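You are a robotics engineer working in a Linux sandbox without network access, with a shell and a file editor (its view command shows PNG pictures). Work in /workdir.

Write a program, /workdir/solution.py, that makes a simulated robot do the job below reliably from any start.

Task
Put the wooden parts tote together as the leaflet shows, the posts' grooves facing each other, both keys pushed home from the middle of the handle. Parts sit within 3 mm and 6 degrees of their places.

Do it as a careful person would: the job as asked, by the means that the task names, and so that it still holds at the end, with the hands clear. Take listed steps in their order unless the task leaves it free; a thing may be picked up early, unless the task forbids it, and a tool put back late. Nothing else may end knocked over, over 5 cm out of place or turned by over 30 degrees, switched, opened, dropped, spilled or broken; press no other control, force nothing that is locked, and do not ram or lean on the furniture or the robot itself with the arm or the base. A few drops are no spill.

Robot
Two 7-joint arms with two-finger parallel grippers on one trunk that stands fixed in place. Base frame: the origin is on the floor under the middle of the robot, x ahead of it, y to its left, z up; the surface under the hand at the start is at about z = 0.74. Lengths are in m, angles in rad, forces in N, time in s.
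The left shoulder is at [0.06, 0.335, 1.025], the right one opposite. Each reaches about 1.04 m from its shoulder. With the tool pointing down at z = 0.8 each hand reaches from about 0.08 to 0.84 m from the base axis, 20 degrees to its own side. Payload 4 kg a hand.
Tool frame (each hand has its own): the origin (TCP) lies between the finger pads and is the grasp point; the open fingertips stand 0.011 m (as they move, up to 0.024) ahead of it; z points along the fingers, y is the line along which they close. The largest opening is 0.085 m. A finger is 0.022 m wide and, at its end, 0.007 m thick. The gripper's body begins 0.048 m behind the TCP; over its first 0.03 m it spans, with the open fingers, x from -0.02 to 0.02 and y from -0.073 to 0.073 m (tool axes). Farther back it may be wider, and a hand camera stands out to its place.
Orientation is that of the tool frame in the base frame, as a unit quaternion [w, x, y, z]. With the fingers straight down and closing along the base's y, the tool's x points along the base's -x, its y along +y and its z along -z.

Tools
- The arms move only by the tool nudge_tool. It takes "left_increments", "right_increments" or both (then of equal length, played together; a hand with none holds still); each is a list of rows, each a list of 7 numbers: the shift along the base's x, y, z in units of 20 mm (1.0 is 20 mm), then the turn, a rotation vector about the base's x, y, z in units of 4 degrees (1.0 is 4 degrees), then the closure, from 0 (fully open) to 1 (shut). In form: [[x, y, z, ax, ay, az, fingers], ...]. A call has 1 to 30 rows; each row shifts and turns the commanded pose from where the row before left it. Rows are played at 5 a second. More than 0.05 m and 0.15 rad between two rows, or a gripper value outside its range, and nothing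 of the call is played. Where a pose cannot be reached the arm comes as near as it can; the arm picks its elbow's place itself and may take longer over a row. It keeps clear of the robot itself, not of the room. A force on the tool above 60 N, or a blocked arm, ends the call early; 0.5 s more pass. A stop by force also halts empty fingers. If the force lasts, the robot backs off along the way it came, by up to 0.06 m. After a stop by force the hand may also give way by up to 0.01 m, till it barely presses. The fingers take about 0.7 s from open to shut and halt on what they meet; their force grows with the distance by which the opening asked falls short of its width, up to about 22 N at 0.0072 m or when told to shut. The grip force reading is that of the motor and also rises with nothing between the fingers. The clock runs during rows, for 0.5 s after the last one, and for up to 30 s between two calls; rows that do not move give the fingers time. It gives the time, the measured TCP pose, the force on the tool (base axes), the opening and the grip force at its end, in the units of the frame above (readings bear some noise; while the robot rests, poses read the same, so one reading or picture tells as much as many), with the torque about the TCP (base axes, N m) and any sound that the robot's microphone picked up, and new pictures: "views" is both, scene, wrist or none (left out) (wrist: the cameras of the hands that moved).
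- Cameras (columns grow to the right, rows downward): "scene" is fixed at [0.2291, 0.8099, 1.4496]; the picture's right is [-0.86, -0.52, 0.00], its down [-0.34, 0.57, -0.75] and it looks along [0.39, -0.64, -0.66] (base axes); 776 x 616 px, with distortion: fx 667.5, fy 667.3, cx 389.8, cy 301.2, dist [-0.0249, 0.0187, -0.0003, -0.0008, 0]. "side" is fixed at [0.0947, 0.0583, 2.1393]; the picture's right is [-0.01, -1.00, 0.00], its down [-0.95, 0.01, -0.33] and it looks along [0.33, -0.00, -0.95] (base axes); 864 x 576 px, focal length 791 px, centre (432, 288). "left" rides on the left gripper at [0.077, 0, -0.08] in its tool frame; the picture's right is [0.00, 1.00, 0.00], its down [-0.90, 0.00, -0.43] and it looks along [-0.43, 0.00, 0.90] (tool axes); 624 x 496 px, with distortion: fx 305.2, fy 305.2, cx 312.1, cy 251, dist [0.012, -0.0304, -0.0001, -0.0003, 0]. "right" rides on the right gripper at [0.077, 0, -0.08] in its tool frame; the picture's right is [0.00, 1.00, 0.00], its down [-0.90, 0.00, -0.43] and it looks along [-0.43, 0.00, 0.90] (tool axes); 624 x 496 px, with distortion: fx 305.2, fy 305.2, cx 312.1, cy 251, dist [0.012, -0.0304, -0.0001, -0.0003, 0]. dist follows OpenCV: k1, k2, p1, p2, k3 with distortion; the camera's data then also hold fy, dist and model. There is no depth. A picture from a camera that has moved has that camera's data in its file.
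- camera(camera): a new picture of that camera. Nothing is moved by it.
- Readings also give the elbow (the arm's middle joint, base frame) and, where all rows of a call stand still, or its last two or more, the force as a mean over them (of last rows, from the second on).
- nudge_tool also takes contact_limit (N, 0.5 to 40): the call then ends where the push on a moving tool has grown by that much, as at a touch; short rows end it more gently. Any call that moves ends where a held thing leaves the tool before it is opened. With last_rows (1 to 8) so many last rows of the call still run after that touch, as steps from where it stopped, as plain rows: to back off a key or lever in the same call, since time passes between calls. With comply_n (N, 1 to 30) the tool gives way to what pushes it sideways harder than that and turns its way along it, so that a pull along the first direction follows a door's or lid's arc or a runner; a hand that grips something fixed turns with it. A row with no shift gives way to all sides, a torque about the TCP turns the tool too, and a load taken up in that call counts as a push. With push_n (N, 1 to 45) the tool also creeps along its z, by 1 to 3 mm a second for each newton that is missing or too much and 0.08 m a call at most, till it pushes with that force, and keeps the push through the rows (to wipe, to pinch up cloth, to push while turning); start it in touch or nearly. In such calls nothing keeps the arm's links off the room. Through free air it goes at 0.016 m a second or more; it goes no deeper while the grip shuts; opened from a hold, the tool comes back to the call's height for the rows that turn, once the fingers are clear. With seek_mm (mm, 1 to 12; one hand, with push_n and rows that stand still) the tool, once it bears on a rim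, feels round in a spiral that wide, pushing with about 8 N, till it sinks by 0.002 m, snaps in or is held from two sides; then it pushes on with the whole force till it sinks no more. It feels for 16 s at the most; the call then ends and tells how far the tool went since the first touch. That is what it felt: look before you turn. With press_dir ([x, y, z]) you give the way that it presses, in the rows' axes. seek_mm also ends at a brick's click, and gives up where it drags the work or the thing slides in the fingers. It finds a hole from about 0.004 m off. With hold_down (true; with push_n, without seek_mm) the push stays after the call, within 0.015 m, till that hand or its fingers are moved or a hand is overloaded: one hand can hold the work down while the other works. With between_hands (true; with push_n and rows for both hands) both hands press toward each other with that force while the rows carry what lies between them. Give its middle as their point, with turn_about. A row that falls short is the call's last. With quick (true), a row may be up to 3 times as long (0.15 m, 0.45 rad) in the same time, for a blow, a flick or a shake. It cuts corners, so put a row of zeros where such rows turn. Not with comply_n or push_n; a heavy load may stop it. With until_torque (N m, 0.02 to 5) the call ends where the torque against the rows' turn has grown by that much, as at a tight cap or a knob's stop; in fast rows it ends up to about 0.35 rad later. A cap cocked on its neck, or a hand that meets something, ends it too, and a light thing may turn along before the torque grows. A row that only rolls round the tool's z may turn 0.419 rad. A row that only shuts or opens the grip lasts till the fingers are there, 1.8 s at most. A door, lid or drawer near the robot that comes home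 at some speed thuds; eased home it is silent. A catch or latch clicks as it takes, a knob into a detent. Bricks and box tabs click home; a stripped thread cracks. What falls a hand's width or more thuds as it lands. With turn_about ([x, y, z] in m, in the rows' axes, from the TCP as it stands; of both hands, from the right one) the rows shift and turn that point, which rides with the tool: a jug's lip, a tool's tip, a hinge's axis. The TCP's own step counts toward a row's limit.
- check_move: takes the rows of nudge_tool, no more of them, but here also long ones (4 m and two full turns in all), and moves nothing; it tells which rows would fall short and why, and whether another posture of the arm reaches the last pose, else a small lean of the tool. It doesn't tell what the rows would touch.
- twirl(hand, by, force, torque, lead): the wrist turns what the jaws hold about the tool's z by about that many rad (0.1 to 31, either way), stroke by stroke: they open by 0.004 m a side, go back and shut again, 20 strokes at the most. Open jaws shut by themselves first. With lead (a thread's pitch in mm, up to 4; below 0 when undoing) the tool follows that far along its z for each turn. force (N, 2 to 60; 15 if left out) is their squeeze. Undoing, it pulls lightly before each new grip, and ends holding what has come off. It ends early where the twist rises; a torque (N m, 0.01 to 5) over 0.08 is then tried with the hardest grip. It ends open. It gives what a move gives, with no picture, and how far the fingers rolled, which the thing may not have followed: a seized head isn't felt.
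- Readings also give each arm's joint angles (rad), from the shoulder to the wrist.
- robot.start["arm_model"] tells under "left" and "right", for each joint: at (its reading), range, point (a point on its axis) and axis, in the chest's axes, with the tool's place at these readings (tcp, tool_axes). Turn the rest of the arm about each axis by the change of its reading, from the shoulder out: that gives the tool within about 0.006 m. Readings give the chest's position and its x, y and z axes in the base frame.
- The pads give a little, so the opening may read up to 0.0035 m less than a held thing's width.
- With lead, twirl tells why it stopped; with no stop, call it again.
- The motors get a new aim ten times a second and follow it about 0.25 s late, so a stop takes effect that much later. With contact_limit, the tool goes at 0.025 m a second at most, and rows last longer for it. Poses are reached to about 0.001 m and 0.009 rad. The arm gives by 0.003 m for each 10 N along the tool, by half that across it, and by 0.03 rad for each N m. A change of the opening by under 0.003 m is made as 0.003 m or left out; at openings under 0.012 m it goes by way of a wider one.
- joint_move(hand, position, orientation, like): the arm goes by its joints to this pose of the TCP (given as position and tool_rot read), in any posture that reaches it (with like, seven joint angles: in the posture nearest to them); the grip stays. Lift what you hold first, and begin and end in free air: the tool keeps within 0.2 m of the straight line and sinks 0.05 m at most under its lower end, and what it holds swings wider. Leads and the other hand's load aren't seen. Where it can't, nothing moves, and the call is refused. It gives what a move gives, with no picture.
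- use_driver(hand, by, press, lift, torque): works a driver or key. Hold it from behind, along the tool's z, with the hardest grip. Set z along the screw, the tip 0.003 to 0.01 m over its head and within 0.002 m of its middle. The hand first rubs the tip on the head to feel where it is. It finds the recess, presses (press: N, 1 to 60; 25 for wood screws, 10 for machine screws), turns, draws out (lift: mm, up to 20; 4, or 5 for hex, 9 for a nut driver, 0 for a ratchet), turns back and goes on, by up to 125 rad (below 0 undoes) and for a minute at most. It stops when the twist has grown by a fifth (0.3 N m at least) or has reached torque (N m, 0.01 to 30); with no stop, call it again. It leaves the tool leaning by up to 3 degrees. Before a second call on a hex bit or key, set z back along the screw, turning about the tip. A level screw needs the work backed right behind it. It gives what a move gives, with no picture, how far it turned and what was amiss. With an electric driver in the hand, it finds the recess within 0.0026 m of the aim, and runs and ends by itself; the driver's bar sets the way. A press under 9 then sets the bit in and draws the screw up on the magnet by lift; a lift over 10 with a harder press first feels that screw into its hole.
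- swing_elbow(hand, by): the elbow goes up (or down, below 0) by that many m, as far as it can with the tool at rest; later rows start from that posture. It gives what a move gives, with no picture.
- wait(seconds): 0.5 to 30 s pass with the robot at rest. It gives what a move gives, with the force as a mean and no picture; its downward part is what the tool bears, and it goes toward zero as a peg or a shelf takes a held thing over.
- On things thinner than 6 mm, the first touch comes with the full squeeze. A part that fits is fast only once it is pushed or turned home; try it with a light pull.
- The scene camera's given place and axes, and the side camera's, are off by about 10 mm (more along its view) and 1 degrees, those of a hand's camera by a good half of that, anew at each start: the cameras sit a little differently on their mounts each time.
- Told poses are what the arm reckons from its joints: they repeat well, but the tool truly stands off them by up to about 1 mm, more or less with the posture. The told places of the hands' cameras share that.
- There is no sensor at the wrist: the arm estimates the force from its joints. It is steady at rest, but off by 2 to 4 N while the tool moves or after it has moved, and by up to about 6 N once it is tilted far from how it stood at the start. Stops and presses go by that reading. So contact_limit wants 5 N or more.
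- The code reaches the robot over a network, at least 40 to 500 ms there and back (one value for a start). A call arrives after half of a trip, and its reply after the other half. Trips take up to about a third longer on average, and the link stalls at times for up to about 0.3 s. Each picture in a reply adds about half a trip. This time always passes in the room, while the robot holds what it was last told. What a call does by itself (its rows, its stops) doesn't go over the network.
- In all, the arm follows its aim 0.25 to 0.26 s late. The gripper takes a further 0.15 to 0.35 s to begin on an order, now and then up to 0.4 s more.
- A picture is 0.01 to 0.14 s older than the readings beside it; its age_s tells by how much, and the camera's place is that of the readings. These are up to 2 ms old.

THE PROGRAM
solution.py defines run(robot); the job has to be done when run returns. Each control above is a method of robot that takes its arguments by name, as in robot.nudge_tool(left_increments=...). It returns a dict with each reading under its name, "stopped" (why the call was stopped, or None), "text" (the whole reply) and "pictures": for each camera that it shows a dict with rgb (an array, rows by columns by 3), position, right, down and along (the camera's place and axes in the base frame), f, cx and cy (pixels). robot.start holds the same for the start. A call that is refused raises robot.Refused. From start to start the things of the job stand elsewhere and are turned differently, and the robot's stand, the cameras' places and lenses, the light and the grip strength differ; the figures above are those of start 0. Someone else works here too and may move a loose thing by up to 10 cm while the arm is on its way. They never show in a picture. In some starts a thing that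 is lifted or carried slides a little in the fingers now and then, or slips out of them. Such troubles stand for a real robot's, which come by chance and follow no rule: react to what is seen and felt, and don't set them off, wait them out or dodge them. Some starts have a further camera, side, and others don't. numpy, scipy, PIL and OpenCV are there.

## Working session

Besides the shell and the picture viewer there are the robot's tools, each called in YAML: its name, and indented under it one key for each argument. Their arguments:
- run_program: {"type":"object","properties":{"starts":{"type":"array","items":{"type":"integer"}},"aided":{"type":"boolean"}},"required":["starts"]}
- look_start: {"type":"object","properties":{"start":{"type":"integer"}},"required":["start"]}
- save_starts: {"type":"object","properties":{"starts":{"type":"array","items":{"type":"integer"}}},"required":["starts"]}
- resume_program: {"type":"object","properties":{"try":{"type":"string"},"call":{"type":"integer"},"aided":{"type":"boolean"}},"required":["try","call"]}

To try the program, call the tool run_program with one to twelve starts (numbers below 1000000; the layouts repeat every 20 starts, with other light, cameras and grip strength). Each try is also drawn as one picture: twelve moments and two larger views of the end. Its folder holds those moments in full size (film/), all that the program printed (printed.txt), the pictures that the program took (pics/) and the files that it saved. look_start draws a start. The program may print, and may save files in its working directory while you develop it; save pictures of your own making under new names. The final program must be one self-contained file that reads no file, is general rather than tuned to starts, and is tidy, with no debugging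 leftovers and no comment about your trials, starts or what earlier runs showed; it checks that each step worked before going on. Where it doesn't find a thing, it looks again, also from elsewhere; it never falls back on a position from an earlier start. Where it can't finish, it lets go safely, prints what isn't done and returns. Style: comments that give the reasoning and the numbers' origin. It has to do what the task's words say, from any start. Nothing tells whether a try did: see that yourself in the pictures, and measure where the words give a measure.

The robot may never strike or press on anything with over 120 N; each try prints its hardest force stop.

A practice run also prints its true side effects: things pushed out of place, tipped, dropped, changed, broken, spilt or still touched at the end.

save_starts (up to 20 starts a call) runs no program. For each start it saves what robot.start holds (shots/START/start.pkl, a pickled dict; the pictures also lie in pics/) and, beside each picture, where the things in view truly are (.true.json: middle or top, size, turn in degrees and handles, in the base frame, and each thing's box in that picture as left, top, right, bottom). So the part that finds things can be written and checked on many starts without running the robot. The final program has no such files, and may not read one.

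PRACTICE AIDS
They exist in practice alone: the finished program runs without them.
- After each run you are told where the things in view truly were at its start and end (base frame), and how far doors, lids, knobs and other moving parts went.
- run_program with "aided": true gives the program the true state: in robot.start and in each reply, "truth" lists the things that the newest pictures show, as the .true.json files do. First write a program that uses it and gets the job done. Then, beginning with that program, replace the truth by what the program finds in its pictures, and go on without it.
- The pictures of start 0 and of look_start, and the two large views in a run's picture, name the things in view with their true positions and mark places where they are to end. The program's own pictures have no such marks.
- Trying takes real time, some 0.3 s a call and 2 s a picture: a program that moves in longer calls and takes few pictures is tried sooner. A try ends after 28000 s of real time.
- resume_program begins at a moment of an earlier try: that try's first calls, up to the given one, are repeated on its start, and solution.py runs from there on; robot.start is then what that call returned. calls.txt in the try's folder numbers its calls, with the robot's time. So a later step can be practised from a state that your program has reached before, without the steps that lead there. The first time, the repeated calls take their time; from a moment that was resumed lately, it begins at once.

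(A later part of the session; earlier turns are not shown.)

```bash
cd /workdir && sed -n 1,340p src/50_job.py
```

```text
# ---------------------------------------------------------------- the leaflet

class Seat:
    """A part's place in the tote, in the base's frame.

    The part goes in along `way` (in its own frame) by `stroke`.  It first meets the things of the
    kind `host` at its `joints`.  `play` is how loosely it sits once it is in.
    """

    def __init__(self, kind, pose, stroke, host, joints, play, way=-Z):
        self.kind, self.pose, self.stroke, self.host, self.play, self.way = kind, pose, stroke, host, play, way
        self.joints = np.array(joints, float)
        self.part = self.started = None

    def poses(self):
        """All but the posts and keys fit either way round."""
        return [self.pose] if self.kind in (POST, KEY) else [self.pose, self.pose @ turn(Z, 180)]


def ends(y):
    return [(0, j * y, 0) for j in SIGNS]


def leaflet():
    """The seats of steps 2 to 9; the first step, the base, lies ready.  Within a step, the far seats come first."""
    x, y = CORNER
    across, panel_play = turn(Z, 90), (0.6, 0.5, 0.1, 0.1, 0.8, 0.3)
    return [
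        # Each post is turned so that its grooves face its two neighbours.
        *(Seat(POST, shift(i * x, j * y, 4) @ turn(Z, yaw), 14, BASE, [(11, 11, 0), (-11, -11, 0)], (0.3, 0.3, 0.1, 0.5, 0.5, 0.6))
          for i, j, yaw in ((1, 1, 180), (1, -1, 90), (-1, 1, -90), (-1, -1, 0))),
        Seat(LONG, shift(z=11.5), 6.5, BASE, ends(92), (0.3, 0.4, 0.1, 0.05, 0.6, 0.2)),
        *(Seat(END, shift(0, j * y, FLOOR) @ across, 80, POST, ends(54), panel_play) for j in SIGNS),
        *(Seat(SIDE, shift(i * x, 0, FLOOR), 80, POST, ends(99), panel_play) for i in SIGNS),
        *(Seat(SHORT, shift(0, 51 * j, FLOOR) @ across, 79, SIDE, ends(56), (0.5, 0.5, 0.1, 0.1, 0.8, 1)) for j in (1, -1, 0)),
        *(Seat(RAIL, shift(i * x, 0, 4 + POST_TOP), 13, POST, ends(y), (0.8, 0.8, 0.15, 0.1, 0.4, 0.3)) for i in SIGNS),
        Seat(HANDLE, shift(z=156), 32, END, ends(y), (0.8, 1.5, 0.2, 0.1, 0.5, 0.3)),
        # A key goes outward from the handle's middle, till its head lies against the tenon.
        *(Seat(KEY, turn(Z, yaw) @ shift(0, y - 2.9, 168), 25.2, END, [(3.8, 25, 4), (-3.8, 25, 4)], (0.8, 2, 0.6, 1, 1, 2), Y)
          for yaw in (0, 180))]


# ---------------------------------------------------------------- holds

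# How each kind is held to be set in: the axis along which the fingers close, the part's width there,
# the spot (x, y), how low the pads' lowest corner comes, and how much less that hold is liked.
HOLDS = {
    POST: [(X, 22, (0, 0), 66, 0), (Y, 22, (0, 0), 66, 0)],
    LONG: [(X, 6, (0, y), 38, abs(y) / 15) for y in (0, 25, -25)],
    END: [(X, 6, (0, 0), 140, 0), (Y, 22, (0, 0), 141, 0.5)],
    SIDE: [(X, 6, (0, y), 50, abs(y) / 15) for y in (0, 25, -25)],
    # The long divider crosses a short one's middle.
    SHORT: [(X, 6, (0, j * y), 41, y / 60) for y in (19, 25, 30, 35, 39) for j in SIGNS],
    RAIL: [(X, 22, (0, 0), -4, 0)],
    HANDLE: [(X, 36, (0, 0), -4, 0)],
    # The pads stay behind the head's face, which comes to lie against the tenon; the more so, the more they are tilted.
    KEY: [(X, 15.7, (0, -13.3 - back), 3, back / 4) for back in (0, 1.5, 4.2)]}

# How else a part may be taken up where it lies: the axis, the width and the spot (x, y, z).  A panel
# that lies flat is taken from edge to edge; the spots leave room for the other hand to take it over.
LOOSE_HOLDS = {
    POST: [(axis, 22, (0, 0, z)) for axis in (X, Y) for z in (80, 35, 15)],
    LONG: [(axis, width, (0, j * y, z)) for axis, width, z in ((Z, 66, 33), (X, 6, 45), (X, 6, 15)) for y in (30, 55, 78) for j in SIGNS],
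    END: [(Y, 22, (0, 0, 153)), (X, 6, (0, 0, 153))] + [(X, 6, (0, j * 40, z)) for z in (15, 65) for j in SIGNS],
    SIDE: [(axis, width, (0, j * y, z)) for axis, width, z in ((Z, 79, 39.4), (X, 6, 64), (X, 6, 15)) for y in (40, 60, 85) for j in SIGNS],
    SHORT: [(axis, width, (0, j * y, z)) for axis, width, z in ((Z, 59.5, 30), (X, 6, 45), (X, 6, 15)) for y in (20, 42) for j in SIGNS],
    RAIL: [(axis, width, (0, y, 4.5)) for axis, width in ((X, 22), (Z, 9)) for y in (0, 50, -50, 85, -85)],
    HANDLE: [(axis, width, (0, y, 6)) for axis, width in ((X, 36), (Z, 12)) for y in (0, 50, -50, 85, -85)],
    # A key can also be had by its shank, or by the part of its head that stands over the shank.
    KEY: [(X, 15.7, (0, -13, 8)), (X, 15.7, (0, -4, 8)), (X, 7.6, (0, 18, 3.8)), (Z, 7.6, (0, 18, 3.8)),
          *((Y, 12.6, (x, -6.3, z)) for x, z in ((0, 12), (6, 12), (-6, 12), (0, 20)))]}

TILTS = (0, 12, -12, 24, -24, 35, -35, 45, -45)
SPARES = (20, 10)         # the fingers open this much wider than a part to take it; the second where room is short
AJAR = 12                 # and this much to let go
HOVER = 45                # over a part or a seat, before the hand comes straight down


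def grasps(kind):
    """The holds of a kind at each tilt.  A tilt about the closing axis keeps the pads flat on the part."""
    for (axis, width, spot, lowest, cost), side, tilt in itertools.product(HOLDS[kind], SIGNS, TILTS):
        angle = np.radians(tilt)
        height = lowest + PAD_MIDDLE * np.cos(angle) + PAD_WIDTH / 2 * abs(np.sin(angle))
        tool = frame((*spot, height), side * axis, -Z) @ turn(Y, tilt) @ shift(z=PAD_MIDDLE - fingertip(width))
        yield Grasp(tool, width, cost + (tilt / 40) ** 2)


def opened(width, spare):
    return hand_shape(round(min(width + spare, WIDEST)))


def upward(tool):
    """The way up that stays between the pads."""
    return unit(Z - tool[:3, 1] * tool[2, 1])


def pad_area(kind, grasp):
    """How many mm2 of the part lie against the pad that has less of it."""
    grid = np.array([(x, 0, fingertip(grasp.width) - z) for x in np.arange(-10, 11, 2.) for z in np.arange(0.5, 36)])
    return min(2 * (kind.shape.distance(carry(grasp.tool, grid + side * (grasp.width / 2 - 1) * Y), 1) <= 0).sum() for side in SIGNS)


def loose_grasps(part, others):
    """The loose holds at each tilt from upright, each as deep as the part and the things around it allow."""
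    everything = join(others, part.solid)
    for (axis, width, spot), tilt in itertools.product(LOOSE_HOLDS[part.kind], TILTS):
        closing = part.pose[:3, :3] @ axis
        tool = frame(carry(part.pose, spot), closing, closing * closing[2] - Z) @ turn(Y, tilt) @ shift(z=PAD_MIDDLE - fingertip(width))
        for _ in range(9 if abs(closing[2]) < 0.8 else 0):
            lack = 1.3 - min(clearance(hand_shape(round(width)), tool, others, 2),
                             clearance(opened(width, SPARES[-1]), tool, everything, 2))
            if lack <= 0:
                area = pad_area(part.kind, Grasp(inv(part.pose) @ tool, width, 0))
                for side in (0, 180) if area >= 30 else ():
                    yield Grasp(inv(part.pose) @ tool @ turn(Z, side), width, 0.3 + (tilt / 40) ** 2 + 60 / area)
                break
            tool = shift(*(lack + 0.3) * upward(tool)) @ tool


# ---------------------------------------------------------------- planning

Take = namedtuple('Take', 'hand part grasp')
Plan = namedtuple('Plan', 'hand part grasp seat pose')


class Planner(Cell):
    """Chooses hands and holds."""

    def short_of(self, seat, pose, by):
        """Where a part is when it has `by` still to go to its seat, if all sits where it should.  A key
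        is kept 0.8 mm over the handle, in the middle of the room that the tenon's hole leaves it."""
        return self.base.pose @ pose @ shift(*-by * seat.way + 0.8 * Z * (seat.kind is KEY))

    @staticmethod
    def pick_poses(take):
        """The tool over the part, on it, and with the part lifted a little."""
        tool = take.part.pose @ take.grasp.tool
        return take.hand.leaned(shift(*HOVER * upward(tool)) @ tool), tool, shift(z=18) @ tool

    def place_poses(self, plan):
        """The tool over the seat, with the part about to enter, with it home, and drawn back."""
        hand, _, grasp, seat, pose = plan
        entry, home = (self.short_of(seat, pose, by) @ grasp.tool for by in (seat.stroke + 12, 0))
        return hand.leaned(shift(z=18) @ entry), entry, home, hand.leaned(shift(z=HOVER + 10) @ home)

    def takes(self, parts):
        """All ways to take one of the parts that an arm can reach, each with its cost."""
        options = []
        for part in parts:
            loose = loose_grasps(part, self.obstacles(part)) if part.own.play[2] > 1 else []
            for grasp, hand in itertools.product([*grasps(part.kind), *loose], self.hands):
                take = Take(hand, part, grasp)
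                if abs((part.pose @ grasp.tool)[2, 1]) < 0.8:
                    strain = hand.strain(np.array(self.pick_poses(take))).max()
                    options.append((strain + grasp.cost + norm(part.pose[:2, 3] - hand.shoulder[:2]) / 400, take))
        return sorted((option for option in options if option[0] < np.inf), key=lambda option: option[0])

    def plans(self, takes, seat):
        """Those of the takes with which the hand also reaches a seat, the easiest first."""
        options = []
        for (cost, take), pose in itertools.product(takes, seat.poses()):
            plan = Plan(*take, seat, pose)
            options.append((cost + 1.5 * take.hand.strain(np.array(self.place_poses(plan))).max(), plan))
        return [plan for cost, plan in sorted(options, key=lambda option: option[0]) if cost < np.inf]

    def spare(self, take):
        """By how much the fingers can open to come down on a part; 0 if they can't come down on it."""
        hand, part, grasp = take[:3]
        over, on, _ = self.pick_poses(Take(hand, part, grasp))
        way, everything = [over] + line(over, on, 8), join(self.obstacles(part), part.solid)
        return next((spare for spare in SPARES if self.is_clear(hand, opened(grasp.width, spare), way, everything, 1.2)), 0)

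    def can_place(self, plan, margin=2):
        hand, part, grasp = plan[:3]
        above, entry, home, away = self.place_poses(plan)
        others, seated = self.obstacles(part), part.kind.shape.at(home @ inv(grasp.tool))
        return (self.is_clear(hand, opened(grasp.width, 0), line(above, entry, 8) + line(entry, home, 8), others, margin)
                and self.is_clear(hand, opened(grasp.width, AJAR), [home] + line(home, away, 8), join(others, seated), margin))

    def can_carry(self, take, goal):
        """Whether a route leads from where a part now is to a tool pose, with the other arm parked."""
        hand, part, grasp = take[:3]
        shape = join(opened(grasp.width, 0), part.kind.shape.at(inv(grasp.tool)))
        parked = self.other(hand).body(self.parking(self.other(hand))).grown(25)
        start = self.lifted(shape, part.pose @ grasp.tool, self.obstacles(part))
        return bool(self.route(hand, shape, start, goal, join(self.obstacles(part), parked), hand.posture(start).roll))

    def placings(self, part, seat, hands):
        """The plans by which the hands could set a part in, once they had it."""
        takes = [(grasp.cost, Take(hand, part, grasp)) for hand in hands for grasp in grasps(part.kind)]
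        return filter(self.can_place, self.plans(takes, seat))

    def meetings(self, take, placings):
        """Poses in front of the robot to which a part can be carried, each with a plan by which the other
        hand takes it over there and sets it in."""
        giver, part, grasp = take
        taker, held, obstacles = self.other(giver), opened(grasp.width, AJAR), self.obstacles(part)
        turns = np.tile(SAME, (600, 1, 1))
        turns[:, :3, :3] = Rotation.random(len(turns), np.random.default_rng(0)).as_matrix()
        places = [shift(x, self.kit.pose[1, 3] + y, TABLE_Z + 330) for x in (400, 480) for y in (-100, 0, 100)]
        poses = np.concatenate([place @ turns @ shift(*-grasp.tool[:3, 3]) for place in places])
        giving = giver.strain(poses @ grasp.tool)
        for plan in placings:
            wide = opened(plan.grasp.width, SPARES[0])
            way = [plan.grasp.tool @ shift(z=-back) for back in range(0, 61, 10)]
            if plan.hand is taker and all(clearance(wide, tool, join(held.at(grasp.tool), part.kind.shape), 5) >= 5 for tool in way):
                strains = giving + np.maximum(*(taker.strain(poses @ tool) for tool in way[::6]))
                for k in np.argsort(strains)[:min(8, (strains < 1).sum())]:
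                    gives, takes = poses[k] @ grasp.tool, [poses[k] @ tool for tool in way]
                    if (self.is_clear(giver, held, [gives], obstacles, 30) and self.is_clear(taker, wide, takes, obstacles, 30)
                            and taker.arm_clearance(takes, giver.body(gives)) > 30 and self.can_carry(take, gives)):
                        yield poses[k], plan
                        break

    def stagings(self, take, placings, rest):
        """Poses on the bare mat, with a given side down, in which a key can be laid to be taken anew.  If it is
        upright, one of the placings must be able to take it from there."""
        hand, part, grasp = take
        if (rest @ grasp.tool)[2, 2] > -0.55:
            return
        obstacles = self.obstacles(part)
        spots = carry(self.kit.pose, [(x, y, 0) for x in range(-150, 111, 20) for y in range(-380, 381, 20)])
        # Nothing within 40 mm of a spot is as much as 7 mm high, so the fingers have room all round.
        standing = self.obstacles(part, *(thing for thing in self.board if thing.kind in (GREEN_MAT, RIM, SURROUNDINGS)))
        spots = spots[standing.distance(spots, 40) >= 40]
        lying = shift(z=0.5 - carry(rest, part.kind.shape.points)[:, 2].min()) @ rest
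        poses = np.array([shift(*spot) @ turn(Z, yaw) @ lying for spot in spots for yaw in range(0, 360, 30)])

        def strains(arm, tool):
            return np.maximum(arm.strain(poses @ tool), arm.strain(shift(z=HOVER) @ poses @ tool))
        onward = np.array([strains(plan.hand, plan.grasp.tool) + 0.1 * rank for rank, plan in enumerate(placings)])
        costs = strains(hand, grasp.tool) + (onward.min(0) if rest is SAME else strains(hand, inv(rest) @ turn(X, 180)))
        for k in np.argsort(costs)[:min(12, (costs < 3).sum())]:
            laid = Thing(part.kind, Link(poses[k]))
            tool = poses[k] @ grasp.tool
            if (all(self.is_clear(hand, opened(grasp.width, spare), [tool, shift(z=HOVER) @ tool], obstacles, 1) for spare in (0, AJAR))
                    and (rest is not SAME or self.spare(placings[onward[:, k].argmin()]._replace(part=laid)))
                    and self.can_carry(take, shift(z=HOVER) @ tool)):
                yield poses[k]

    def detours(self, takes, seat):
        """Where no hold serves both to take a part and to set it in: a take, a pose to carry the part to, and the
        plan of the hand that takes it over there, or None if it is laid down.  A key that isn't
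        upright and can't be handed over is laid on its back or a side, to be turned farther next time."""
        takes = list(itertools.islice(takes, 40))
        if takes:
            placings = list(self.placings(takes[0].part, seat, self.hands))
            rests = resting_turns()[:4] if seat.kind is KEY and placings else []
            for rest in rests[:1] + [None] + rests[1:]:
                for take in takes:
                    if rest is None:
                        yield from ((take, pose, plan) for pose, plan in self.meetings(take, placings))
                    else:
                        yield from ((take, pose, None) for pose in self.stagings(take, placings, rest))

    def first_take(self, parts, seat):
        """The easiest way to take one of the parts so that it can be set in, at once or by a detour; or None."""
        takes = self.takes(parts)
        for plan in self.plans(takes, seat):
            if self.can_place(plan) and self.spare(plan) and self.can_carry(plan, self.place_poses(plan)[0]):
                return Take(*plan[:3])
        return next((take for take, _, _ in self.detours((take for _, take in takes if self.spare(take)), seat)), None)


# ---------------------------------------------------------------- the job

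ATTEMPTS = 10             # at one seat, before the job is given up
HOME_WITHIN = 2.8, 5      # mm and degrees; the task allows 3 and 6
TENON, KEY_HEAD = 6, 13   # their thicknesses as the fingers read them
KEY_TIP = 3.5             # how far a key goes in before it binds


class Job(Planner):
    def __init__(self, robot):
        super().__init__(robot)
        self.seats = leaflet()
        self.origin = None

    # ---- taking a part

    def confirm(self, part, hand):
        """Looks at a part from just above it.  Someone may have moved it."""
        before, views = part.pose, self.look(hand)
        fit(views, self.things)
        #DEV log('  pick look', part.own.slack[:3].round(2), np.degrees(part.own.slack[3:]).round(2), 'arm', hand.link.slack[:3].round(2))
        if part.kind is POST and read_grooves(views, self.things, part):
            raise Trouble("the post's grooves face another way")
        length, degrees = apart(before, part.pose)
        if borne_out(views, self.things, part) < 0.5 or length > 4 or degrees > 8:
            self.lose(part)
            raise Trouble(f'the {part.kind.name} is not where it was')

    def close_on(self, take, tool):
        """Slides the open fingers over a part and shuts them.  Where that fails they are drawn back."""
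        hand, part, grasp = take[:3]
        start, gap = hand.tool, hand.gap
        if not hand.move(*line(hand.tool, tool, 6), contact_limit=8):
            hand.set_gap(0)
            if -PAD_GIVE < hand.gap - grasp.width < 2:
                return True
            hand.set_gap(gap)
        hand.move(start)
        return False

    def pick(self, take):
        hand, part, grasp = take
        over, on, _ = self.pick_poses(take)
        self.travel(hand, over, min(grasp.width + self.spare(take), WIDEST), [on])
        self.confirm(part, hand)
        if not self.close_on(take, hand.reading_for(hand.link.pose, part.pose @ grasp.tool)):
            self.lose(part)
            raise Trouble(f'the fingers missed the {part.kind.name}')
        self.origin = part.pose
        hand.hold(part, grasp)
        self.rise(hand)

    def observe(self, part, eyes):
        """Looks at a held part and at the tote.  The part may have slid or turned between the pads."""
        views, start = self.look(*eyes), part.own.pose
        slides = np.array([(x, 0, z, 0, np.radians(tilt), 0) for x in range(-8, 9) for z in range(-8, 17)
                           for tilt in np.arange(-8, 8.1, 0.8)])

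        def trial(guess):
            part.own.home, part.own.slack = part.own.home @ guess, part.own.slack * (0, 1, 0, 1, 0, 1)
            slide, gain = vote(views, self.things, part, slides)
            if gain > 8:
                part.own.home = part.own.home @ twist(slide)
            #DEV log('   slide', slide[[0, 2]], np.degrees(slide[4]).round(1), round(gain), level=2)

        trial(SAME)
        fit(views, self.things)
        share = borne_out(views, self.things, part)
        if share < 0.55:
            results = []
            for x, tilt in itertools.product((0, 15, -15), range(-45, 46, 15)):
                part.own.set(start, GRIP_PLAY)
                trial(shift(x) @ turn(Y, tilt))
                found, expected = fit(views, self.things, only=part)[part]
```

```bash
cd /workdir && sed -n 341,680p src/50_job.py
```

```text
                results.append((2 * found - expected, part.own.pose))
            part.own.set(max(results, key=lambda result: result[0])[1], GRIP_PLAY)
            fit(views, self.things)
            share = borne_out(views, self.things, part)
        #DEV log('  observe', round(share, 2), 'moved', untwist(inv(start) @ part.own.pose)[:3].round(1), np.degrees(untwist(inv(start) @ part.own.pose)[3:]).round(1), 'base', self.base.own.slack[:2].round(2))
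        if share < 0.4:
            part.own.set(start, GRIP_PLAY)
            raise Trouble(f'the {part.kind.name} is not in the fingers as it was')
        # A slide within the pads' plane is for good; across it, the pads still hold the part as they did.
        part.own.home = part.own.home @ twist(part.own.slack * (1, 0, 1, 0, 1, 0))
        part.own.slack = part.own.slack * (0, 1, 0, 1, 0, 1)
        return views

    def hand_over(self, giver, pose, plan):
        """Passes a part to the other hand, at a pose in front of the robot."""
        part, taker = giver.load, plan.hand
        #DEV log('HANDOVER', giver.name, plan.grasp.tool[:3, 3].round(), plan.grasp.tool[:3, 2].round(2))
        self.park(taker)
        self.travel(giver, pose @ giver.grasp.tool)
        taker.set_gap(plan.grasp.width + SPARES[0])
        self.follow(taker, self.way_to(taker, part.pose @ plan.grasp.tool @ shift(z=-60)))
        self.observe(part, self.hands)
        if apart(pose, part.pose)[0] > 10 or apart(pose, part.pose)[1] > 8:
            raise Trouble(f'the {part.kind.name} has turned in the fingers')
        taker.move(taker.reading_for(taker.link.pose, part.pose @ plan.grasp.tool @ shift(z=-45)))
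        if not self.close_on(plan, taker.reading_for(taker.link.pose, part.pose @ plan.grasp.tool)):
            raise Trouble(f'the {taker.name} hand missed the {part.kind.name}')
        giver.load = None
        taker.hold(part, plan.grasp)
        giver.set_gap(min(giver.width + AJAR, WIDEST))
        giver.move(*line(giver.tool, giver.tool @ shift(z=-50), 10))

    def lay_down(self, hand, pose):
        """Lowers a held part to a pose, or till it touches, and lets go."""
        part = hand.load
        #DEV log('LAY', hand.name, (inv(self.kit.pose) @ pose)[:3, 3].round(), 'up', pose[2, :3].round(2))
        tool = hand.reading_for(part.pose, pose)
        self.travel(hand, shift(z=HOVER - 6) @ self.lifted(self.in_hand(hand), tool, self.obstacles()))
        hand.move(*line(hand.tool, shift(z=8) @ tool, 5), *line(shift(z=8) @ tool, tool, 2), contact_limit=6)
        hand.load = None
        part.links = self.kit, Link(inv(self.kit.pose) @ pose, LOOSE_PLAY)
        hand.set_gap(min(hand.width + AJAR, WIDEST))
        hand.move(hand.leaned(shift(*HOVER * upward(tool)) @ hand.tool))

    # ---- setting it in

    def hosts(self, seat, pose):
        """Each joint's point at the moment of entry, and the thing that it enters."""
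        points = carry(self.short_of(seat, pose, seat.stroke), seat.joints)
        built = [thing for thing in self.things if thing.kind is seat.host and (thing.seat or thing is self.base)]
        return [(point, min(built, key=lambda thing: norm((thing.pose[:3, 3] - point)[:2]))) for point in points]

    def target(self, seat, pose, depth):
        """Where the part should be when it is `depth` deep in its joints, these being where they were last seen."""
        points, moves = [], []
        for point, host in self.hosts(seat, pose):
            ideal = chained(host.links[:-1]) @ host.own.home if host.seat else host.pose
            points.append(point)
            moves.append(carry(host.pose @ inv(ideal), point) - point)
        span = points[0] - points[1]
        yaw = angle_about(Z, span, span + moves[0] - moves[1])
        return shift(*np.mean(moves, 0)) @ turn(Z, yaw, np.mean(points, 0)) @ self.short_of(seat, pose, seat.stroke - depth)

    def miss(self, plan, depth):
        """How far each joint of the part is from where it should be at a depth, in the seat's axes."""
        _, part, _, seat, pose = plan
        return carry(inv(self.target(seat, pose, depth)) @ part.pose, seat.joints) - seat.joints

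    def bring(self, plan, depth, offset=SAME):
        """The tool reading that has the part at a depth in its joints."""
        hand, part, _, seat, pose = plan
        return hand.reading_for(part.pose, self.target(seat, pose, depth) @ offset)

    def watch(self, plan):
        """Brings the free hand's camera to where it tells the most about the joints, beside the carrying hand's."""
        hand, part, _, seat, pose = plan
        watcher = self.other(hand)
        if watcher.gap < WIDEST - 3:
            watcher.set_gap(WIDEST)
        hosts = self.hosts(seat, pose)
        trial = Link(SAME, ARM_PLAY)
        columns, firmness = unknowns([trial] + [link for thing in self.things for link in thing.links])
        errors = np.concatenate([leverage(part.links, np.tile(point, (3, 1)), np.eye(3), columns)
                                 - leverage(host.links, np.tile(point, (3, 1)), np.eye(3), columns) for point, host in hosts])

        def knowledge(view):
            marks = Marks(view, self.things)
            slopes = marks.slopes(columns) * marks.weight[:, None] / MARK_ERROR
            return slopes.T @ slopes

        def doubt(tool):
            trial.home = tool
            hands = join(hand.shape, hand_shape(85).at(tool)).grown(2)
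            known = own + knowledge(View(watcher.picture, hands, trial, watcher.mount))
            return np.sqrt(np.trace(errors @ np.linalg.solve(known, errors.T)) / len(errors))

        own = np.diag(firmness) + knowledge(View(hand.picture, hand.shape.grown(2), hand.link, hand.mount))
        stroke = [self.other_arm(watcher).at(shift(*(tool - hand.tool)[:3, 3])) for tool in self.place_poses(plan)]
        middle = np.mean([point for point, _ in hosts], 0)
        goals = list(self.vantages(watcher, middle, (190, 240, 300, 360), (20, 35, 50), keep_free=stroke))
        goals.sort(key=lambda tool: doubt(tool) * (1 + 0.15 * watcher.strain(tool)))
        #DEV log('  watch', len(goals), 'doubt', [round(float(doubt(g)), 2) for g in goals[:1] + goals[-1:]], goals and (carry(goals[0], CAMERA[:3, 3]) - middle).round())
        return [hand, watcher] if self.try_travel(watcher, goals) else [hand]

    def poise(self, plan, offset):
        """Stands the part 1 mm before its joints.  The joints of the arm stick, and don't follow a small
        correction, so each try is a fresh approach from 2 mm off."""
        hand, part, _, seat, pose = plan
        for k in range(3):
            tool = self.bring(plan, -1.2, offset)
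            back = carry(turn(Z, 137 * k), (1.5, 0, 0)) - 2 * part.pose[:3, :3] @ seat.way
            hand.move(shift(*back) @ tool, tool)
            miss = carry(inv(self.target(seat, pose, -1.2) @ offset) @ part.pose, seat.joints) - seat.joints
            #DEV log('   poise', miss.round(2).tolist(), level=2)
            if abs(miss * (1 - abs(seat.way))).max() < 0.4 + 0.15 * k:
                break

    def push(self, plan, eyes, offset):
        """One try at the joints.  Returns whether the part went home."""
        hand, part, _, seat, _ = plan
        self.poise(plan, offset)
        # Each edge that a part has to pass is met slowly; in between it just slides.
        for depth, step in ((4, 1), (seat.stroke + (1 if seat.kind is KEY else 2.5), 3)):
            stopped = hand.move(*line(hand.aim, self.bring(plan, depth, offset if step == 1 else SAME), step), contact_limit=6)
            #DEV log('  pushed to', depth, self.miss(plan, min(depth, seat.stroke)).round(2).tolist(), hand.force, bool(stopped))
            if (-self.miss(plan, min(depth, seat.stroke)) @ seat.way).max() > 2.5:
                break
        self.observe(part, eyes)
        #DEV log('  seen', self.miss(plan, seat.stroke).round(2).tolist())
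        return (-self.miss(plan, seat.stroke) @ seat.way).max() < 2.2

    def insert(self, plan, eyes):
        """Gets a part home.  Where it lands on a rim instead, it is drawn back, seen anew and tried a little aside."""
        hand, part, _, seat, _ = plan
        sideways = (X, Z) if seat.kind is KEY else (X, Y)
        for k in range(6):
            hand.move(*line(hand.aim, self.bring(plan, -3), 4), contact_limit=15)
            self.observe(part, eyes)
            if not self.can_place(plan._replace(grasp=hand.grasp), 0.3):
                raise Trouble(f'the {part.kind.name} has slid too far in the fingers')
            angle = np.radians(137 * k)
            if self.push(plan, eyes, shift(*0.5 * (k > 1) * (np.cos(angle) * sideways[0] + np.sin(angle) * sideways[1]))):
                return
            hand.move(*line(hand.aim, shift(*part.pose[:3, :3] @ seat.way * -(3 + seat.stroke + self.miss(plan, seat.stroke) @ seat.way).max()) @ hand.aim, 4),
                      contact_limit=15)
        raise Trouble(f'the {part.kind.name} would not go in')

    def find_hosts(self, plan, views):
        """A panel that leans by its own thickness has one edge where its model has the other, and a fit would settle for that."""
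        for host in {host for _, host in self.hosts(plan.seat, plan.pose)} - {self.base}:
            leans = np.random.default_rng(0).normal(size=(400, 6)) * 1.3 * host.own.play - host.own.slack
            lean, gain = vote(views, self.things, host, leans)
            #DEV log('   host', host.kind.name, lean[:3].round(1), np.degrees(lean[3:]).round(1), round(gain), level=2)
            if gain > 10:
                host.own.slack = host.own.slack + lean

    def let_go(self, hand, pose, play):
        """Leaves the held part at a pose on the base."""
        part, hand.load = hand.load, None
        part.links = (*self.base.links, Link(pose, play))
        hand.set_gap(hand.width + AJAR)
        hand.move(hand.leaned(shift(z=HOVER + 10) @ hand.tool))

    def place(self, plan):
        hand, part, _, seat, pose = plan
        above, entry, home, away = self.place_poses(plan)
        self.travel(hand, above, onward=[entry, home, away])
        hand.move(*line(above, entry, 5), contact_limit=10)
        eyes = self.watch(plan)
        self.find_hosts(plan, self.observe(part, eyes))
        if seat.kind is KEY:
            return self.start_key(plan, eyes)
        self.insert(plan, eyes)
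        self.let_go(hand, pose, seat.play)
        if not self.sits(part, seat, self.look(*eyes)):
            self.lose(part)
            raise Trouble(f'the {part.kind.name} did not stay in its place')
        part.seat, seat.part = seat, part

    def sits(self, part, seat, views):
        """Whether the views show a part in its seat, once its model is left free to be elsewhere."""
        part.own.play = Link(SAME, LOOSE_PLAY).play
        fit(views, self.things, (6, 5, 4, 3), only=part)
        fit(views, self.things, (2, 1.5))
        share = borne_out(views, self.things, part)
        length, degrees = apart(part.own.home @ shift(*middle_of(part.kind)), part.own.pose @ shift(*middle_of(part.kind)))
        #DEV log('  SITS', part.kind.name, round(share, 2), round(length, 2), round(degrees, 2), part.own.slack[:3].round(2), np.degrees(part.own.slack[3:]).round(2))
        part.own.play = Link(SAME, seat.play).play
        fit(views, self.things, (2, 1.5))
        return share > 0.45 and length < HOME_WITHIN[0] and degrees < HOME_WITHIN[1]

    # ---- the keys

    def start_key(self, plan, eyes):
        """A key binds once its tapered tip is in the tenon, and from there on drags the loose frame along, either
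        way.  So the hand that brought it only starts it, and lets go with the frame upright again."""
        hand, part, _, seat, pose = plan
        hand.move(*line(hand.aim, self.bring(plan, -3), 4), contact_limit=15)
        self.observe(part, eyes)
        self.poise(plan, SAME)
        for depth in (KEY_TIP + 2.5, KEY_TIP):
            hand.move(*line(hand.aim, self.bring(plan, depth), 1), contact_limit=6)
            #DEV log('  key to', depth, self.miss(plan, depth).round(2).tolist(), hand.force)
        seat.started = part
        self.let_go(hand, pose @ shift(y=KEY_TIP - seat.stroke), LOOSE_PLAY)

    def astride(self, seat, gap, stance):
        """The tool with one finger behind a key's tenon and the other a gap away, toward the handle's middle.  The
        tips stay over the shank, 0.7 mm above the top of the tenon's hole.  The stance is a tilt and a side."""
        tilt, side = stance
        tips = (0, TENON - gap / 2, 10.3 + 3.8 * abs(np.tan(np.radians(tilt))))
        return self.base.pose @ seat.pose @ frame(tips, side * Y, -Z) @ turn(Y, tilt) @ shift(z=-fingertip(gap))

    def press_key(self, seat):
        """Squeezes a started key home between the fingers, so that the push, which would tip the tote, is taken
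        by the tenon's back.  The fingers shut toward their middle, so the hand moves along, stroke by stroke."""
        part, shut = seat.started, TENON + KEY_HEAD
        wide, outward = shut + seat.stroke + 12, shift(*6 * (self.base.pose @ seat.pose)[:3, 1])

        def way(stance):
            on = outward @ self.astride(seat, wide, stance)
            return [shift(z=HOVER) @ on, on, self.astride(seat, shut, stance)]

        def cost(hand, stance):
            tools = way(stance)
            clear = self.is_clear(hand, opened(wide, 0), tools, self.obstacles(*self.parts), 5)
            return hand.strain(np.array(tools)).max() + (stance[0] / 20) ** 2 + norm(tools[1][:2, 3] - hand.shoulder[:2]) / 400 + 10 * (not clear)

        hand, stance = min(itertools.product(self.hands, itertools.product(TILTS[:7], SIGNS)), key=lambda choice: cost(*choice))
        over, on, _ = way(stance)
        #DEV log('PRESS', hand.name, stance, round(cost(hand, stance), 2))
        self.travel(hand, over, wide, [on])
        self.look(hand)
        if hand.move(*line(hand.tool, hand.reading_for(hand.link.pose, on), 5), contact_limit=8):
            hand.move(over)
            raise Trouble('the fingers did not get astride the key')
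        gap = shut + seat.stroke - KEY_TIP + 2
        hand.play([hand.reading_for(hand.link.pose, self.astride(seat, gap, stance))] * 3, gap=gap)
        for _ in range(14):
            # The full squeeze takes an opening 7.2 mm under the width; the frame leans 2 mm ahead of each stroke.
            gap = hand.gap
            hand.move(hand.reading_for(hand.link.pose, self.astride(seat, max(gap - 4, shut), stance)))
            hand.set_gap(gap - 9.5)
            #DEV log('  squeezed', round(gap, 1), round(hand.gap, 1), 'grip', _N[2][hand.name + '_finger_force'], hand.force)
            if hand.gap > gap - 0.25 or hand.gap < shut - PAD_GIVE:
                break
        gap = hand.gap
        hand.move(hand.reading_for(hand.link.pose, self.astride(seat, max(gap, shut), stance)))
        hand.set_gap(max(gap, shut) + AJAR)
        hand.move(hand.leaned(shift(z=HOVER) @ hand.tool))
        if not shut - PAD_GIVE < gap < shut + seat.stroke - 1:
            seat.started = None
            self.lose(part)
            raise Trouble('the key has missed its hole')
        part.own.set(seat.pose @ shift(y=min(shut - gap, 0)), seat.play)
        if gap > shut + 1.2:
            raise Trouble(f'the key is stuck {gap - shut:.0f} mm short of home')
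        part.seat, seat.part = seat, part

    # ---- the whole

    def holder(self):
        return next((hand for hand in self.hands if hand.load), None)

    def fetch(self, seat):
        """Gets a part for a seat into a hand."""
        parts = [part for part in self.parts if part.kind is seat.kind and not part.seat] or [self.search(seat.kind)]
        take = self.first_take(parts, seat)
        if not take:
            for part in parts:
                self.lose(part)
            raise Trouble(f'no hand can take the {seat.kind.name} where it lies')
        #DEV log('PLAN', seat.kind.name, seat.pose[:2, 3].round(), take.hand.name, 'from', take.part.own.home[:2, 3].round(), 'tool z', take.grasp.tool[:3, 2].round(2), 'y', take.grasp.tool[:3, 1].round(2), 'at', take.grasp.tool[:3, 3].round())
        self.pick(take)

    def deliver(self, hand, seat):
        """Sets in the part that a hand holds, or else gets it a step nearer to that."""
        take = Take(hand, hand.load, hand.grasp)
        for plan in self.plans([(0, take)], seat):
            if self.can_place(plan, 1) and self.can_carry(plan, self.place_poses(plan)[0]):
                return self.place(plan)
        _, pose, plan = next(self.detours([take], seat), (take, self.origin, None))
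        return self.hand_over(hand, pose, plan) if plan else self.lay_down(hand, pose)

    def fill(self, seat):
        """Whatever goes wrong, the hands first get clear, and the next attempt begins from how things then stand."""
        shaken = False
        for _ in range(ATTEMPTS):
            try:
                for hand in self.hands if shaken else []:
                    self.rise(hand)
                shaken = False
                if not seat.started and not self.holder():
                    self.fetch(seat)
                if self.holder():
                    self.deliver(self.holder(), seat)
                if seat.started:
                    self.press_key(seat)
            except Trouble as trouble:
                print(f'Setback: {trouble}.')
                shaken = True
                #DEV log('TROUBLE', trouble); checkpoint(self)
            if seat.part:
                return
        raise Trouble(f'the {seat.kind.name} could not be set in')

    def build(self):
        if not self.kit.home[2, 3]:
            self.survey()
        for seat in self.seats:
            if not seat.part:
                #DEV checkpoint(self)
                self.fill(seat)
        #DEV checkpoint(self); views = self.look_round(carry(self.base.pose, 120 * Z), 200, 4); fit(views, self.things)
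        #DEV for seat in self.seats[5:]: self.sits(seat.part, seat, views)

    def withdraw(self):
        for hand in self.hands:
            self.rise(hand)
        if self.holder():
            self.lay_down(self.holder(), self.origin)
        for hand in sorted(self.hands, key=lambda hand: -hand.tool[2, 3]):
            self.travel(hand, self.parking(hand))


def run(robot):
    job = Job(robot)
    for stage in (job.build, job.withdraw):
        try:
            stage()
        except Trouble as trouble:
            print(f'Stopped: {trouble}.')
    missing = [seat.kind.name for seat in job.seats if not seat.part]
    print('Not set in: ' + ', '.join(missing) if missing else 'The tote is complete.')
```

```bash
cd /workdir && cat src/20_vision.py
```

```text
# ---------------------------------------------------------------- seeing
# A colour is judged by its tint, (log R/G, log B/G), which shade hardly changes.  These are
# the kit's tints under a neutral light, in the order PALE, WALNUT, BLUE, MAT, UNKNOWN.

TINTS = np.array([[0.09, -0.21], [0.26, -0.26], [-0.49, 0.27], [-0.32, -0.09], [0, 0]])
MARK_ERROR = 0.6      # px; neighbouring marks err alike, so each counts as no better than this


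def tint_of(rgb):
    logs = np.log(rgb + 10.)
    return logs[..., ::2] - logs[..., 1:2]


def sample(image, pixels, how=cv2.INTER_LINEAR):
    """The image's values at an n x m array of pixels."""
    return cv2.remap(image, np.float32(pixels), None, how, borderMode=cv2.BORDER_REPLICATE)


def cast(shape, rays):
    """Where rays (x, y, 1) from the origin first meet a shape: depth, block (-1: none), normal."""
    z = shape.corners[..., 2]
    flat = shape.corners[..., :2] / np.maximum(z, 1)[..., None]
    straddles = (z.min(1) < 1)[:, None]
    low, high = np.where(straddles, -9, flat.min(1)), np.where(straddles, 9, flat.max(1))
    near = np.tile(z.max(1) > 1, (len(rays), 1))
    for k in range(2):
        near &= (rays[:, k, None] > low[:, k]) & (rays[:, k, None] < high[:, k])
    i, j = np.nonzero(near)
    faces = shape.faces[j]
    rate = np.einsum('nfk,nk->nf', faces[..., :3], rays[i]) + 1e-12
    crossing = -faces[..., 3] / rate
    entries = np.where(rate < 0, crossing, 0)
    enter = entries.max(1)
    hits = np.flatnonzero((enter > 0) & (enter < np.where(rate > 0, crossing, np.inf).min(1)))
    hits = hits[np.argsort(enter[hits])]
    met, first = np.unique(i[hits], return_index=True)
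    hits = hits[first]
    depth, block, normal = np.full(len(rays), 1e6), np.full(len(rays), -1), np.zeros((len(rays), 3))
    depth[met], block[met], normal[met] = enter[hits], j[hits], faces[hits, entries[hits].argmax(1), :3]
    return depth, block, normal


class View:
    """A picture, the chain of links that places its camera, and the hands' shapes at that moment."""

    def __init__(self, picture, hands, *links):
        self.picture, self.hands, self.links = picture, hands, links
        self.size = np.array(picture['rgb'].shape[1::-1])
        self.focal = np.array([picture['f'], picture.get('fy', picture['f'])])
        self.centre = np.array([picture['cx'], picture['cy']])
        self.lens = np.array(picture.get('dist', np.zeros(5)), float)

    @property
    def pose(self):
        return chained(self.links)

    def rgb(self):
        return cv2.GaussianBlur(np.float32(self.picture['rgb']), (0, 0), 0.6)

    def colours(self):
        """Which of the kit's colours each pixel has.  The mat serves to take out the light's cast."""
        rgb = cv2.GaussianBlur(self.rgb, (0, 0), 0.6)
        tint = tint_of(rgb)
        on_mat = norm(tint - TINTS[MAT], axis=2) < 0.12
        if on_mat.mean() > 0.02:
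            tint -= np.median(tint[on_mat], axis=0) - TINTS[MAT]
        red, blue = tint[..., 0], tint[..., 1]
        # Pale wood turns yellow-brown in the shade, but never as red as walnut.
        walnut = (red > 0.1) & (red < 0.5) & (red + 0.5 * blue > 0.06) & (blue > -0.45)
        pale = (red > 0) & (blue < -0.11) | (rgb[..., 0] > 245)
        return np.select([(red < -0.2) & (blue > 0.12), (red < -0.14) & (blue < 0.04), walnut, pale],
                         [BLUE, MAT, WALNUT, PALE], UNKNOWN)

    def project(self, points):
        """Pixels of points in the camera's frame.  The lens model only holds inside the
        picture, so it is cut off at the corners' radius."""
        x, y = np.moveaxis(points[..., :2] / np.maximum(points[..., 2:], 1), -1, 0)
        k1, k2, p1, p2, k3 = self.lens
        r = np.minimum(x * x + y * y, 2)
        gain = 1 + r * (k1 + r * (k2 + r * k3))
        return np.stack([x * gain + 2 * p1 * x * y + p2 * (r + 2 * x * x),
                         y * gain + 2 * p2 * x * y + p1 * (r + 2 * y * y)], -1) * self.focal + self.centre

    def rays(self, pixels):
        rays = np.c_[(pixels - self.centre) / self.focal, np.ones(len(pixels))]
        for _ in range(4):
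            rays[:, :2] += (pixels - self.project(rays)) / self.focal
        return rays

    def on_plane(self, pixels, z):
        """Where the pixels' rays meet a level plane."""
        rays = self.rays(pixels) @ self.pose[:3, :3].T
        return self.pose[:3, 3] + rays * ((z - self.pose[2, 3]) / np.minimum(rays[:, 2:], -1e-3))

    def shows(self, pixels, margin=4):
        return ((pixels > margin) & (pixels < self.size - 1 - margin)).all(-1)

    def scene(self, things):
        """All solids in the camera's frame, and each block's owner: a thing's number, the next
        number for the hands, and, in a last entry that stands for no block, -1."""
        shapes = [thing.solid for thing in things] + [self.hands]
        owners = np.repeat(np.arange(len(shapes)), [len(shape.faces) for shape in shapes])
        return join(*shapes).at(inv(self.pose)), np.r_[owners, -1]


def leverage(links, points, pull, columns):
    """How far points that ride on a chain move along `pull` per unit of each free link's slack."""
    slopes, pivot = np.zeros((len(points), 6 * len(columns))), SAME
    for link in links:
        pivot = pivot @ link.pose
        if link in columns:
            slopes[:, columns[link]] = np.c_[pull @ pivot[:3, :3], np.cross(points - pivot[:3, 3], pull) @ pivot[:3, :3]]
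    return slopes


def unknowns(links):
    """For the links that have play: their columns in the equations, and how firmly each unknown is held."""
    links = [link for link in dict.fromkeys(links) if link.play.any()]
    columns = {link: slice(6 * k, 6 * k + 6) for k, link in enumerate(links)}
    return columns, np.concatenate([np.maximum(link.play, 1e-6) ** -2 for link in links])


class Marks:
    """Points, about 5 px apart, along those edges of the things (or of one of them) that a view should show."""

    def __init__(self, view, things, only=None):
        self.view, self.things = view, things
        scene, owners = view.scene(things)
        edge_owner = np.repeat(np.arange(len(things)), [len(thing.kind.shape.edges) for thing in things])
        start, span = scene.edges[:, 0], scene.edges[:, 1] - scene.edges[:, 0]
        nearest = np.maximum(norm(start + span / 2, axis=1) - norm(span, axis=1) / 3, 60)
        across = norm(np.cross(span, unit(start + span / 2)), axis=1)
        counts = np.clip(across * view.focal[0] / nearest / 5, 1, 80).astype(int)
        if only:
            counts[edge_owner != things.index(only)] = 0
        edge = np.repeat(np.arange(len(counts)), counts)
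        share = (np.arange(len(edge)) - np.repeat(np.cumsum(counts) - counts, counts) + 0.5) / counts[edge]
        points = start[edge] + span[edge] * share[:, None]
        keep = np.flatnonzero((points[:, 2] > 20) & view.shows(view.project(points)))
        keep = keep[cast(scene, points[keep] / points[keep, 2:])[0] > points[keep, 2] - 0.3]
        edge, share = edge[keep], share[keep]
        self.owner = edge_owner[edge]
        ends = np.concatenate([thing.kind.shape.edges for thing in things])[edge]
        self.local = ends[:, 0] + (ends[:, 1] - ends[:, 0]) * share[:, None]
        self.direction = unit(ends[:, 1] - ends[:, 0])
        self.locate()

        # What lies to either side says how plain the edge will be, and which way its tint changes.
        colours = np.array([thing.kind.colour for thing in things] + [UNKNOWN, UNKNOWN])
        (depth0, block0, face0), (depth1, block1, face1) = (
            cast(scene, view.rays(self.pixels + 0.7 * side * self.normals)) for side in (-1, 1))
        colour0, colour1 = colours[owners[block0]], colours[owners[block1]]
        self.step = unit(TINTS[colour1] - TINTS[colour0]) * ((colour0 != UNKNOWN) & (colour1 != UNKNOWN))[:, None]
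        self.weight = np.select([colour0 != colour1, (face0 * face1).sum(1) < 0.9, abs(depth0 - depth1) > 4],
                                [1, 0.6, 0.3], 0)

        # Edges less than 3 px apart run together in the picture; only the plainest is to be trusted.
        i, j = cKDTree(self.pixels).query_pairs(5, output_type='ndarray').T
        gap = abs(((self.pixels[i] - self.pixels[j]) * self.normals[i]).sum(1))
        rivals = (abs((self.normals[i] * self.normals[j]).sum(1)) > 0.9) & (gap > 0.4) & (gap < 3)
        i, j = np.r_[i[rivals], j[rivals]], np.r_[j[rivals], i[rivals]]
        self.weight[i[self.weight[j] >= self.weight[i]]] *= 0.15

    def locate(self):
        """Brings the marks' points (in the camera's frame), pixels and normals up to date."""
        to_camera = inv(self.view.pose)
        poses = np.array([to_camera @ thing.pose for thing in self.things])[self.owner]
        self.points = np.einsum('nij,nj->ni', poses[:, :3, :3], self.local) + poses[:, :3, 3]
        self.pixels = self.view.project(self.points)
        ahead = self.view.project(self.points + 0.1 * np.einsum('nij,nj->ni', poses[:, :3, :3], self.direction))
        self.normals = unit(ahead - self.pixels)[:, ::-1] * (-1, 1)

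    def slopes(self, columns):
        """How many pixels each mark moves along its normal per unit of each unknown."""
        eye = self.view.pose
        pull = np.stack([((self.view.project(self.points + 0.01 * axis) - self.pixels) * self.normals).sum(1)
                         for axis in (X, Y, Z)], 1)
        pull, points = 100 * pull @ eye[:3, :3].T, carry(eye, self.points)
        slopes = -leverage(self.view.links, points, pull, columns)
        for k in np.unique(self.owner):
            rows = self.owner == k
            slopes[rows] += leverage(self.things[k].links, points[rows], pull[rows], columns)
        return slopes

    def profiles(self, reach):
        """Along each mark's normal, every half pixel: the offset, the picture's slope, and its
        contrast where the slope has a peak.  A tint that changes the wrong way (a shadow, say) counts less."""
        steps = np.arange(-reach - 2, reach + 2.01, 0.5)
        spots = self.pixels[:, None] + steps[:, None] * self.normals[:, None]
        aside = 1.5 * self.normals[:, None, ::-1] * (-1, 1)
        rgb = sum(sample(self.view.rgb, spots + s * aside, cv2.INTER_CUBIC) for s in (-1, 0, 1)).clip(0) / 3
        slope = norm(rgb[:, 4:-2] - rgb[:, 2:-4], axis=2)
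        contrast = slope / (rgb[:, 3:-3].mean(2) + 40)
        tints = tint_of(rgb)
        agrees = ((tints[:, 6:] - tints[:, :-6]) * self.step[:, None]).sum(2)
        contrast *= np.where(self.step.any(1)[:, None], np.clip(0.3 + agrees / 0.1, 0.15, 1), 1)
        contrast[:, 1:-1] *= (slope[:, 1:-1] >= slope[:, :-2]) & (slope[:, 1:-1] > slope[:, 2:])
        contrast[:, [0, -1]] = 0
        return steps[3:-3], slope, contrast

    def measure(self, reach):
        """For each mark, how far along its normal the picture's edge lies, and how plain it is."""
        steps, slope, contrast = self.profiles(reach)
        rows = np.arange(len(slope))
        best = (np.sqrt(contrast) * np.exp(-(steps / reach) ** 2))[:, 1:-1].argmax(1) + 1
        before, at, after = (slope[rows, best + k] for k in (-1, 0, 1))
        offset = steps[best] + 0.25 * np.clip((before - after) / np.minimum(before - 2 * at + after, -1e-6), -1, 1)
        return offset, plainness(contrast[rows, best])

    def found(self):
        """For each mark, how surely the picture has an edge within a pixel of it."""
        self.locate()
        offset, plain = self.measure(1.5)
        return np.minimum(2 * plain, 1) * (abs(offset) < 1)


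def plainness(contrast):
    """From 0 to 1.  The cameras' grain alone gives contrasts of up to about 0.03."""
    return np.clip((contrast - 0.03) / 0.1, 0, 1)


def marks_in(views, things, only=None):
    return [marks for marks in (Marks(view, things, only) for view in views) if len(marks.owner)]


Support = namedtuple('Support', 'found expected')


def support(all_marks, things):
    """For each thing, the weight of its marks that have an edge under them, and that of all."""
    tally = np.zeros((len(things), 2))
    for marks in all_marks:
        np.add.at(tally, marks.owner, np.c_[marks.found() * marks.weight, marks.weight])
    return {thing: Support(*row) for thing, row in zip(things, tally)}


def borne_out(views, things, thing):
    """The share of a thing's edges that the views show.  A long part that has slid lengthwise still has
    most of its edges in place, so those across its length must show too."""
    marks = marks_in(views, things, thing)
    if not marks:
        return 0
    found, weight, across = map(np.concatenate, zip(*((m.found(), m.weight, abs(m.direction[:, 1]) < 0.5) for m in marks)))
    #DEV log('   borne out', round(found @ weight), round(weight.sum()), 'across', round(found @ (weight * across)), round(weight @ across), level=2)
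    return min(found @ weight / (weight.sum() + 1), (found @ (weight * across) + 3) / (0.8 * weight @ across + 3))


def fit(views, things, reaches=(4, 3, 2, 1.5), only=None, links=None):
    """Sets the links' slack so that the things' edges fall on the pictures', looking for each within a
    shrinking reach (px).  All links with play take part, unless one thing or some links are named.
    Returns the support."""
    #DEV record_fit(views, things, reaches, only)
    columns, firmness = unknowns(links or ([only.own] if only else [link for item in (*views, *things) for link in item.links]))
    for k, reach in enumerate(reaches):
        if k % 2 == 0:
            all_marks = marks_in(views, things, only)
        if not all_marks:
            break
        rows = []
        for marks in all_marks:
            marks.locate()
            rows.append((*marks.measure(reach), marks.weight, marks.slopes(columns)))
        offset, plain, weight, slopes = map(np.concatenate, zip(*rows))
        slack = np.concatenate([link.slack for link in columns])
        change = np.zeros(len(slack))
        for _ in range(4):
            trust = plain * weight / MARK_ERROR ** 2 / (1 + ((offset - slopes @ change) / (reach / 3)) ** 2)
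            change = np.linalg.solve(slopes.T @ (slopes * trust[:, None]) + np.diag(firmness),
                                     slopes.T @ (trust * offset) - firmness * slack)
        for link, own in columns.items():
            link.slack = link.slack + change[own]
    return support(all_marks, things)


def vote(views, things, thing, moves):
    """Which of many moves of a thing's own link (rows of six numbers) lays the most of its marks on
    edges.  This reaches much farther than a fit.  Returns the move and its gain over staying."""
    reach = 45
    columns, _ = unknowns([thing.own])
    moves = np.r_[np.zeros((1, 6)), moves]
    score = np.zeros(len(moves))
    for marks in marks_in(views, things, thing):
        steps, _, contrast = marks.profiles(reach)
        merit = np.float32(plainness(contrast) * marks.weight[:, None])
        merit = cv2.GaussianBlur(cv2.dilate(merit, np.ones((1, 5))), (5, 1), 1)
        spot = np.rint(np.float32(2 * marks.slopes(columns)) @ np.float32(moves.T)).astype(int) + len(steps) // 2
        score += np.take_along_axis(merit, spot.clip(0, len(steps) - 1), 1).sum(0)
    return moves[score.argmax()], score.max() - score[0]


@functools.cache
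def bare_mat():
    """The board from above, 4 mm to a pixel and the kit's origin in the middle: 1 where the mat is bare."""
    image = np.zeros((256, 256), np.float32)
    covers = [FIXTURES.shape, BASE.shape] + [kind.shape.at(shift(x, y, z)) for kind, x, y, z, _ in RACKED]
    for shape, value in [(GREEN_MAT.shape, 1)] + [(shape, 0) for shape in covers]:
        for corners in shape.corners:
            cv2.fillConvexPoly(image, cv2.convexHull(np.int32(np.rint(corners[:, :2] / 4 + 127.5))), value)
    return cv2.GaussianBlur(image, (0, 0), 1.2)


def find_board(view, yaws):
    """The kit's pose by one view, and the area of green (mm2) that bears it out.  Whatever is green
    lies on the mat's own plane, so the green pixels are laid on that plane and the bare mat
    is slid over them."""
    z, corner, size = TABLE_Z + BOARD, np.array([-350, -1100]), (460, 550)
    ground = np.stack(np.meshgrid(*(4. * np.arange(n) for n in size), [z]), -1)[:, :, 0] + (*corner, 0)
    points = carry(inv(view.pose), ground)
    pixels = view.project(points)
    green = sample(np.float32(view.colours == MAT), pixels) * (view.shows(pixels) & (points[..., 2] > 0))
    best = 0, SAME
    for yaw in yaws:
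        pattern = cv2.warpAffine(bare_mat(), cv2.getRotationMatrix2D((127.5, 127.5), -yaw, 1), (256, 256))
        _, area, _, place = cv2.minMaxLoc(cv2.matchTemplate(np.float32(green), pattern, cv2.TM_CCORR))
        if 16 * area > best[0]:
            best = 16 * area, shift(*(corner + 4 * (np.array(place) + 127.5)), z) @ turn(Z, yaw)
    return best[::-1]
```

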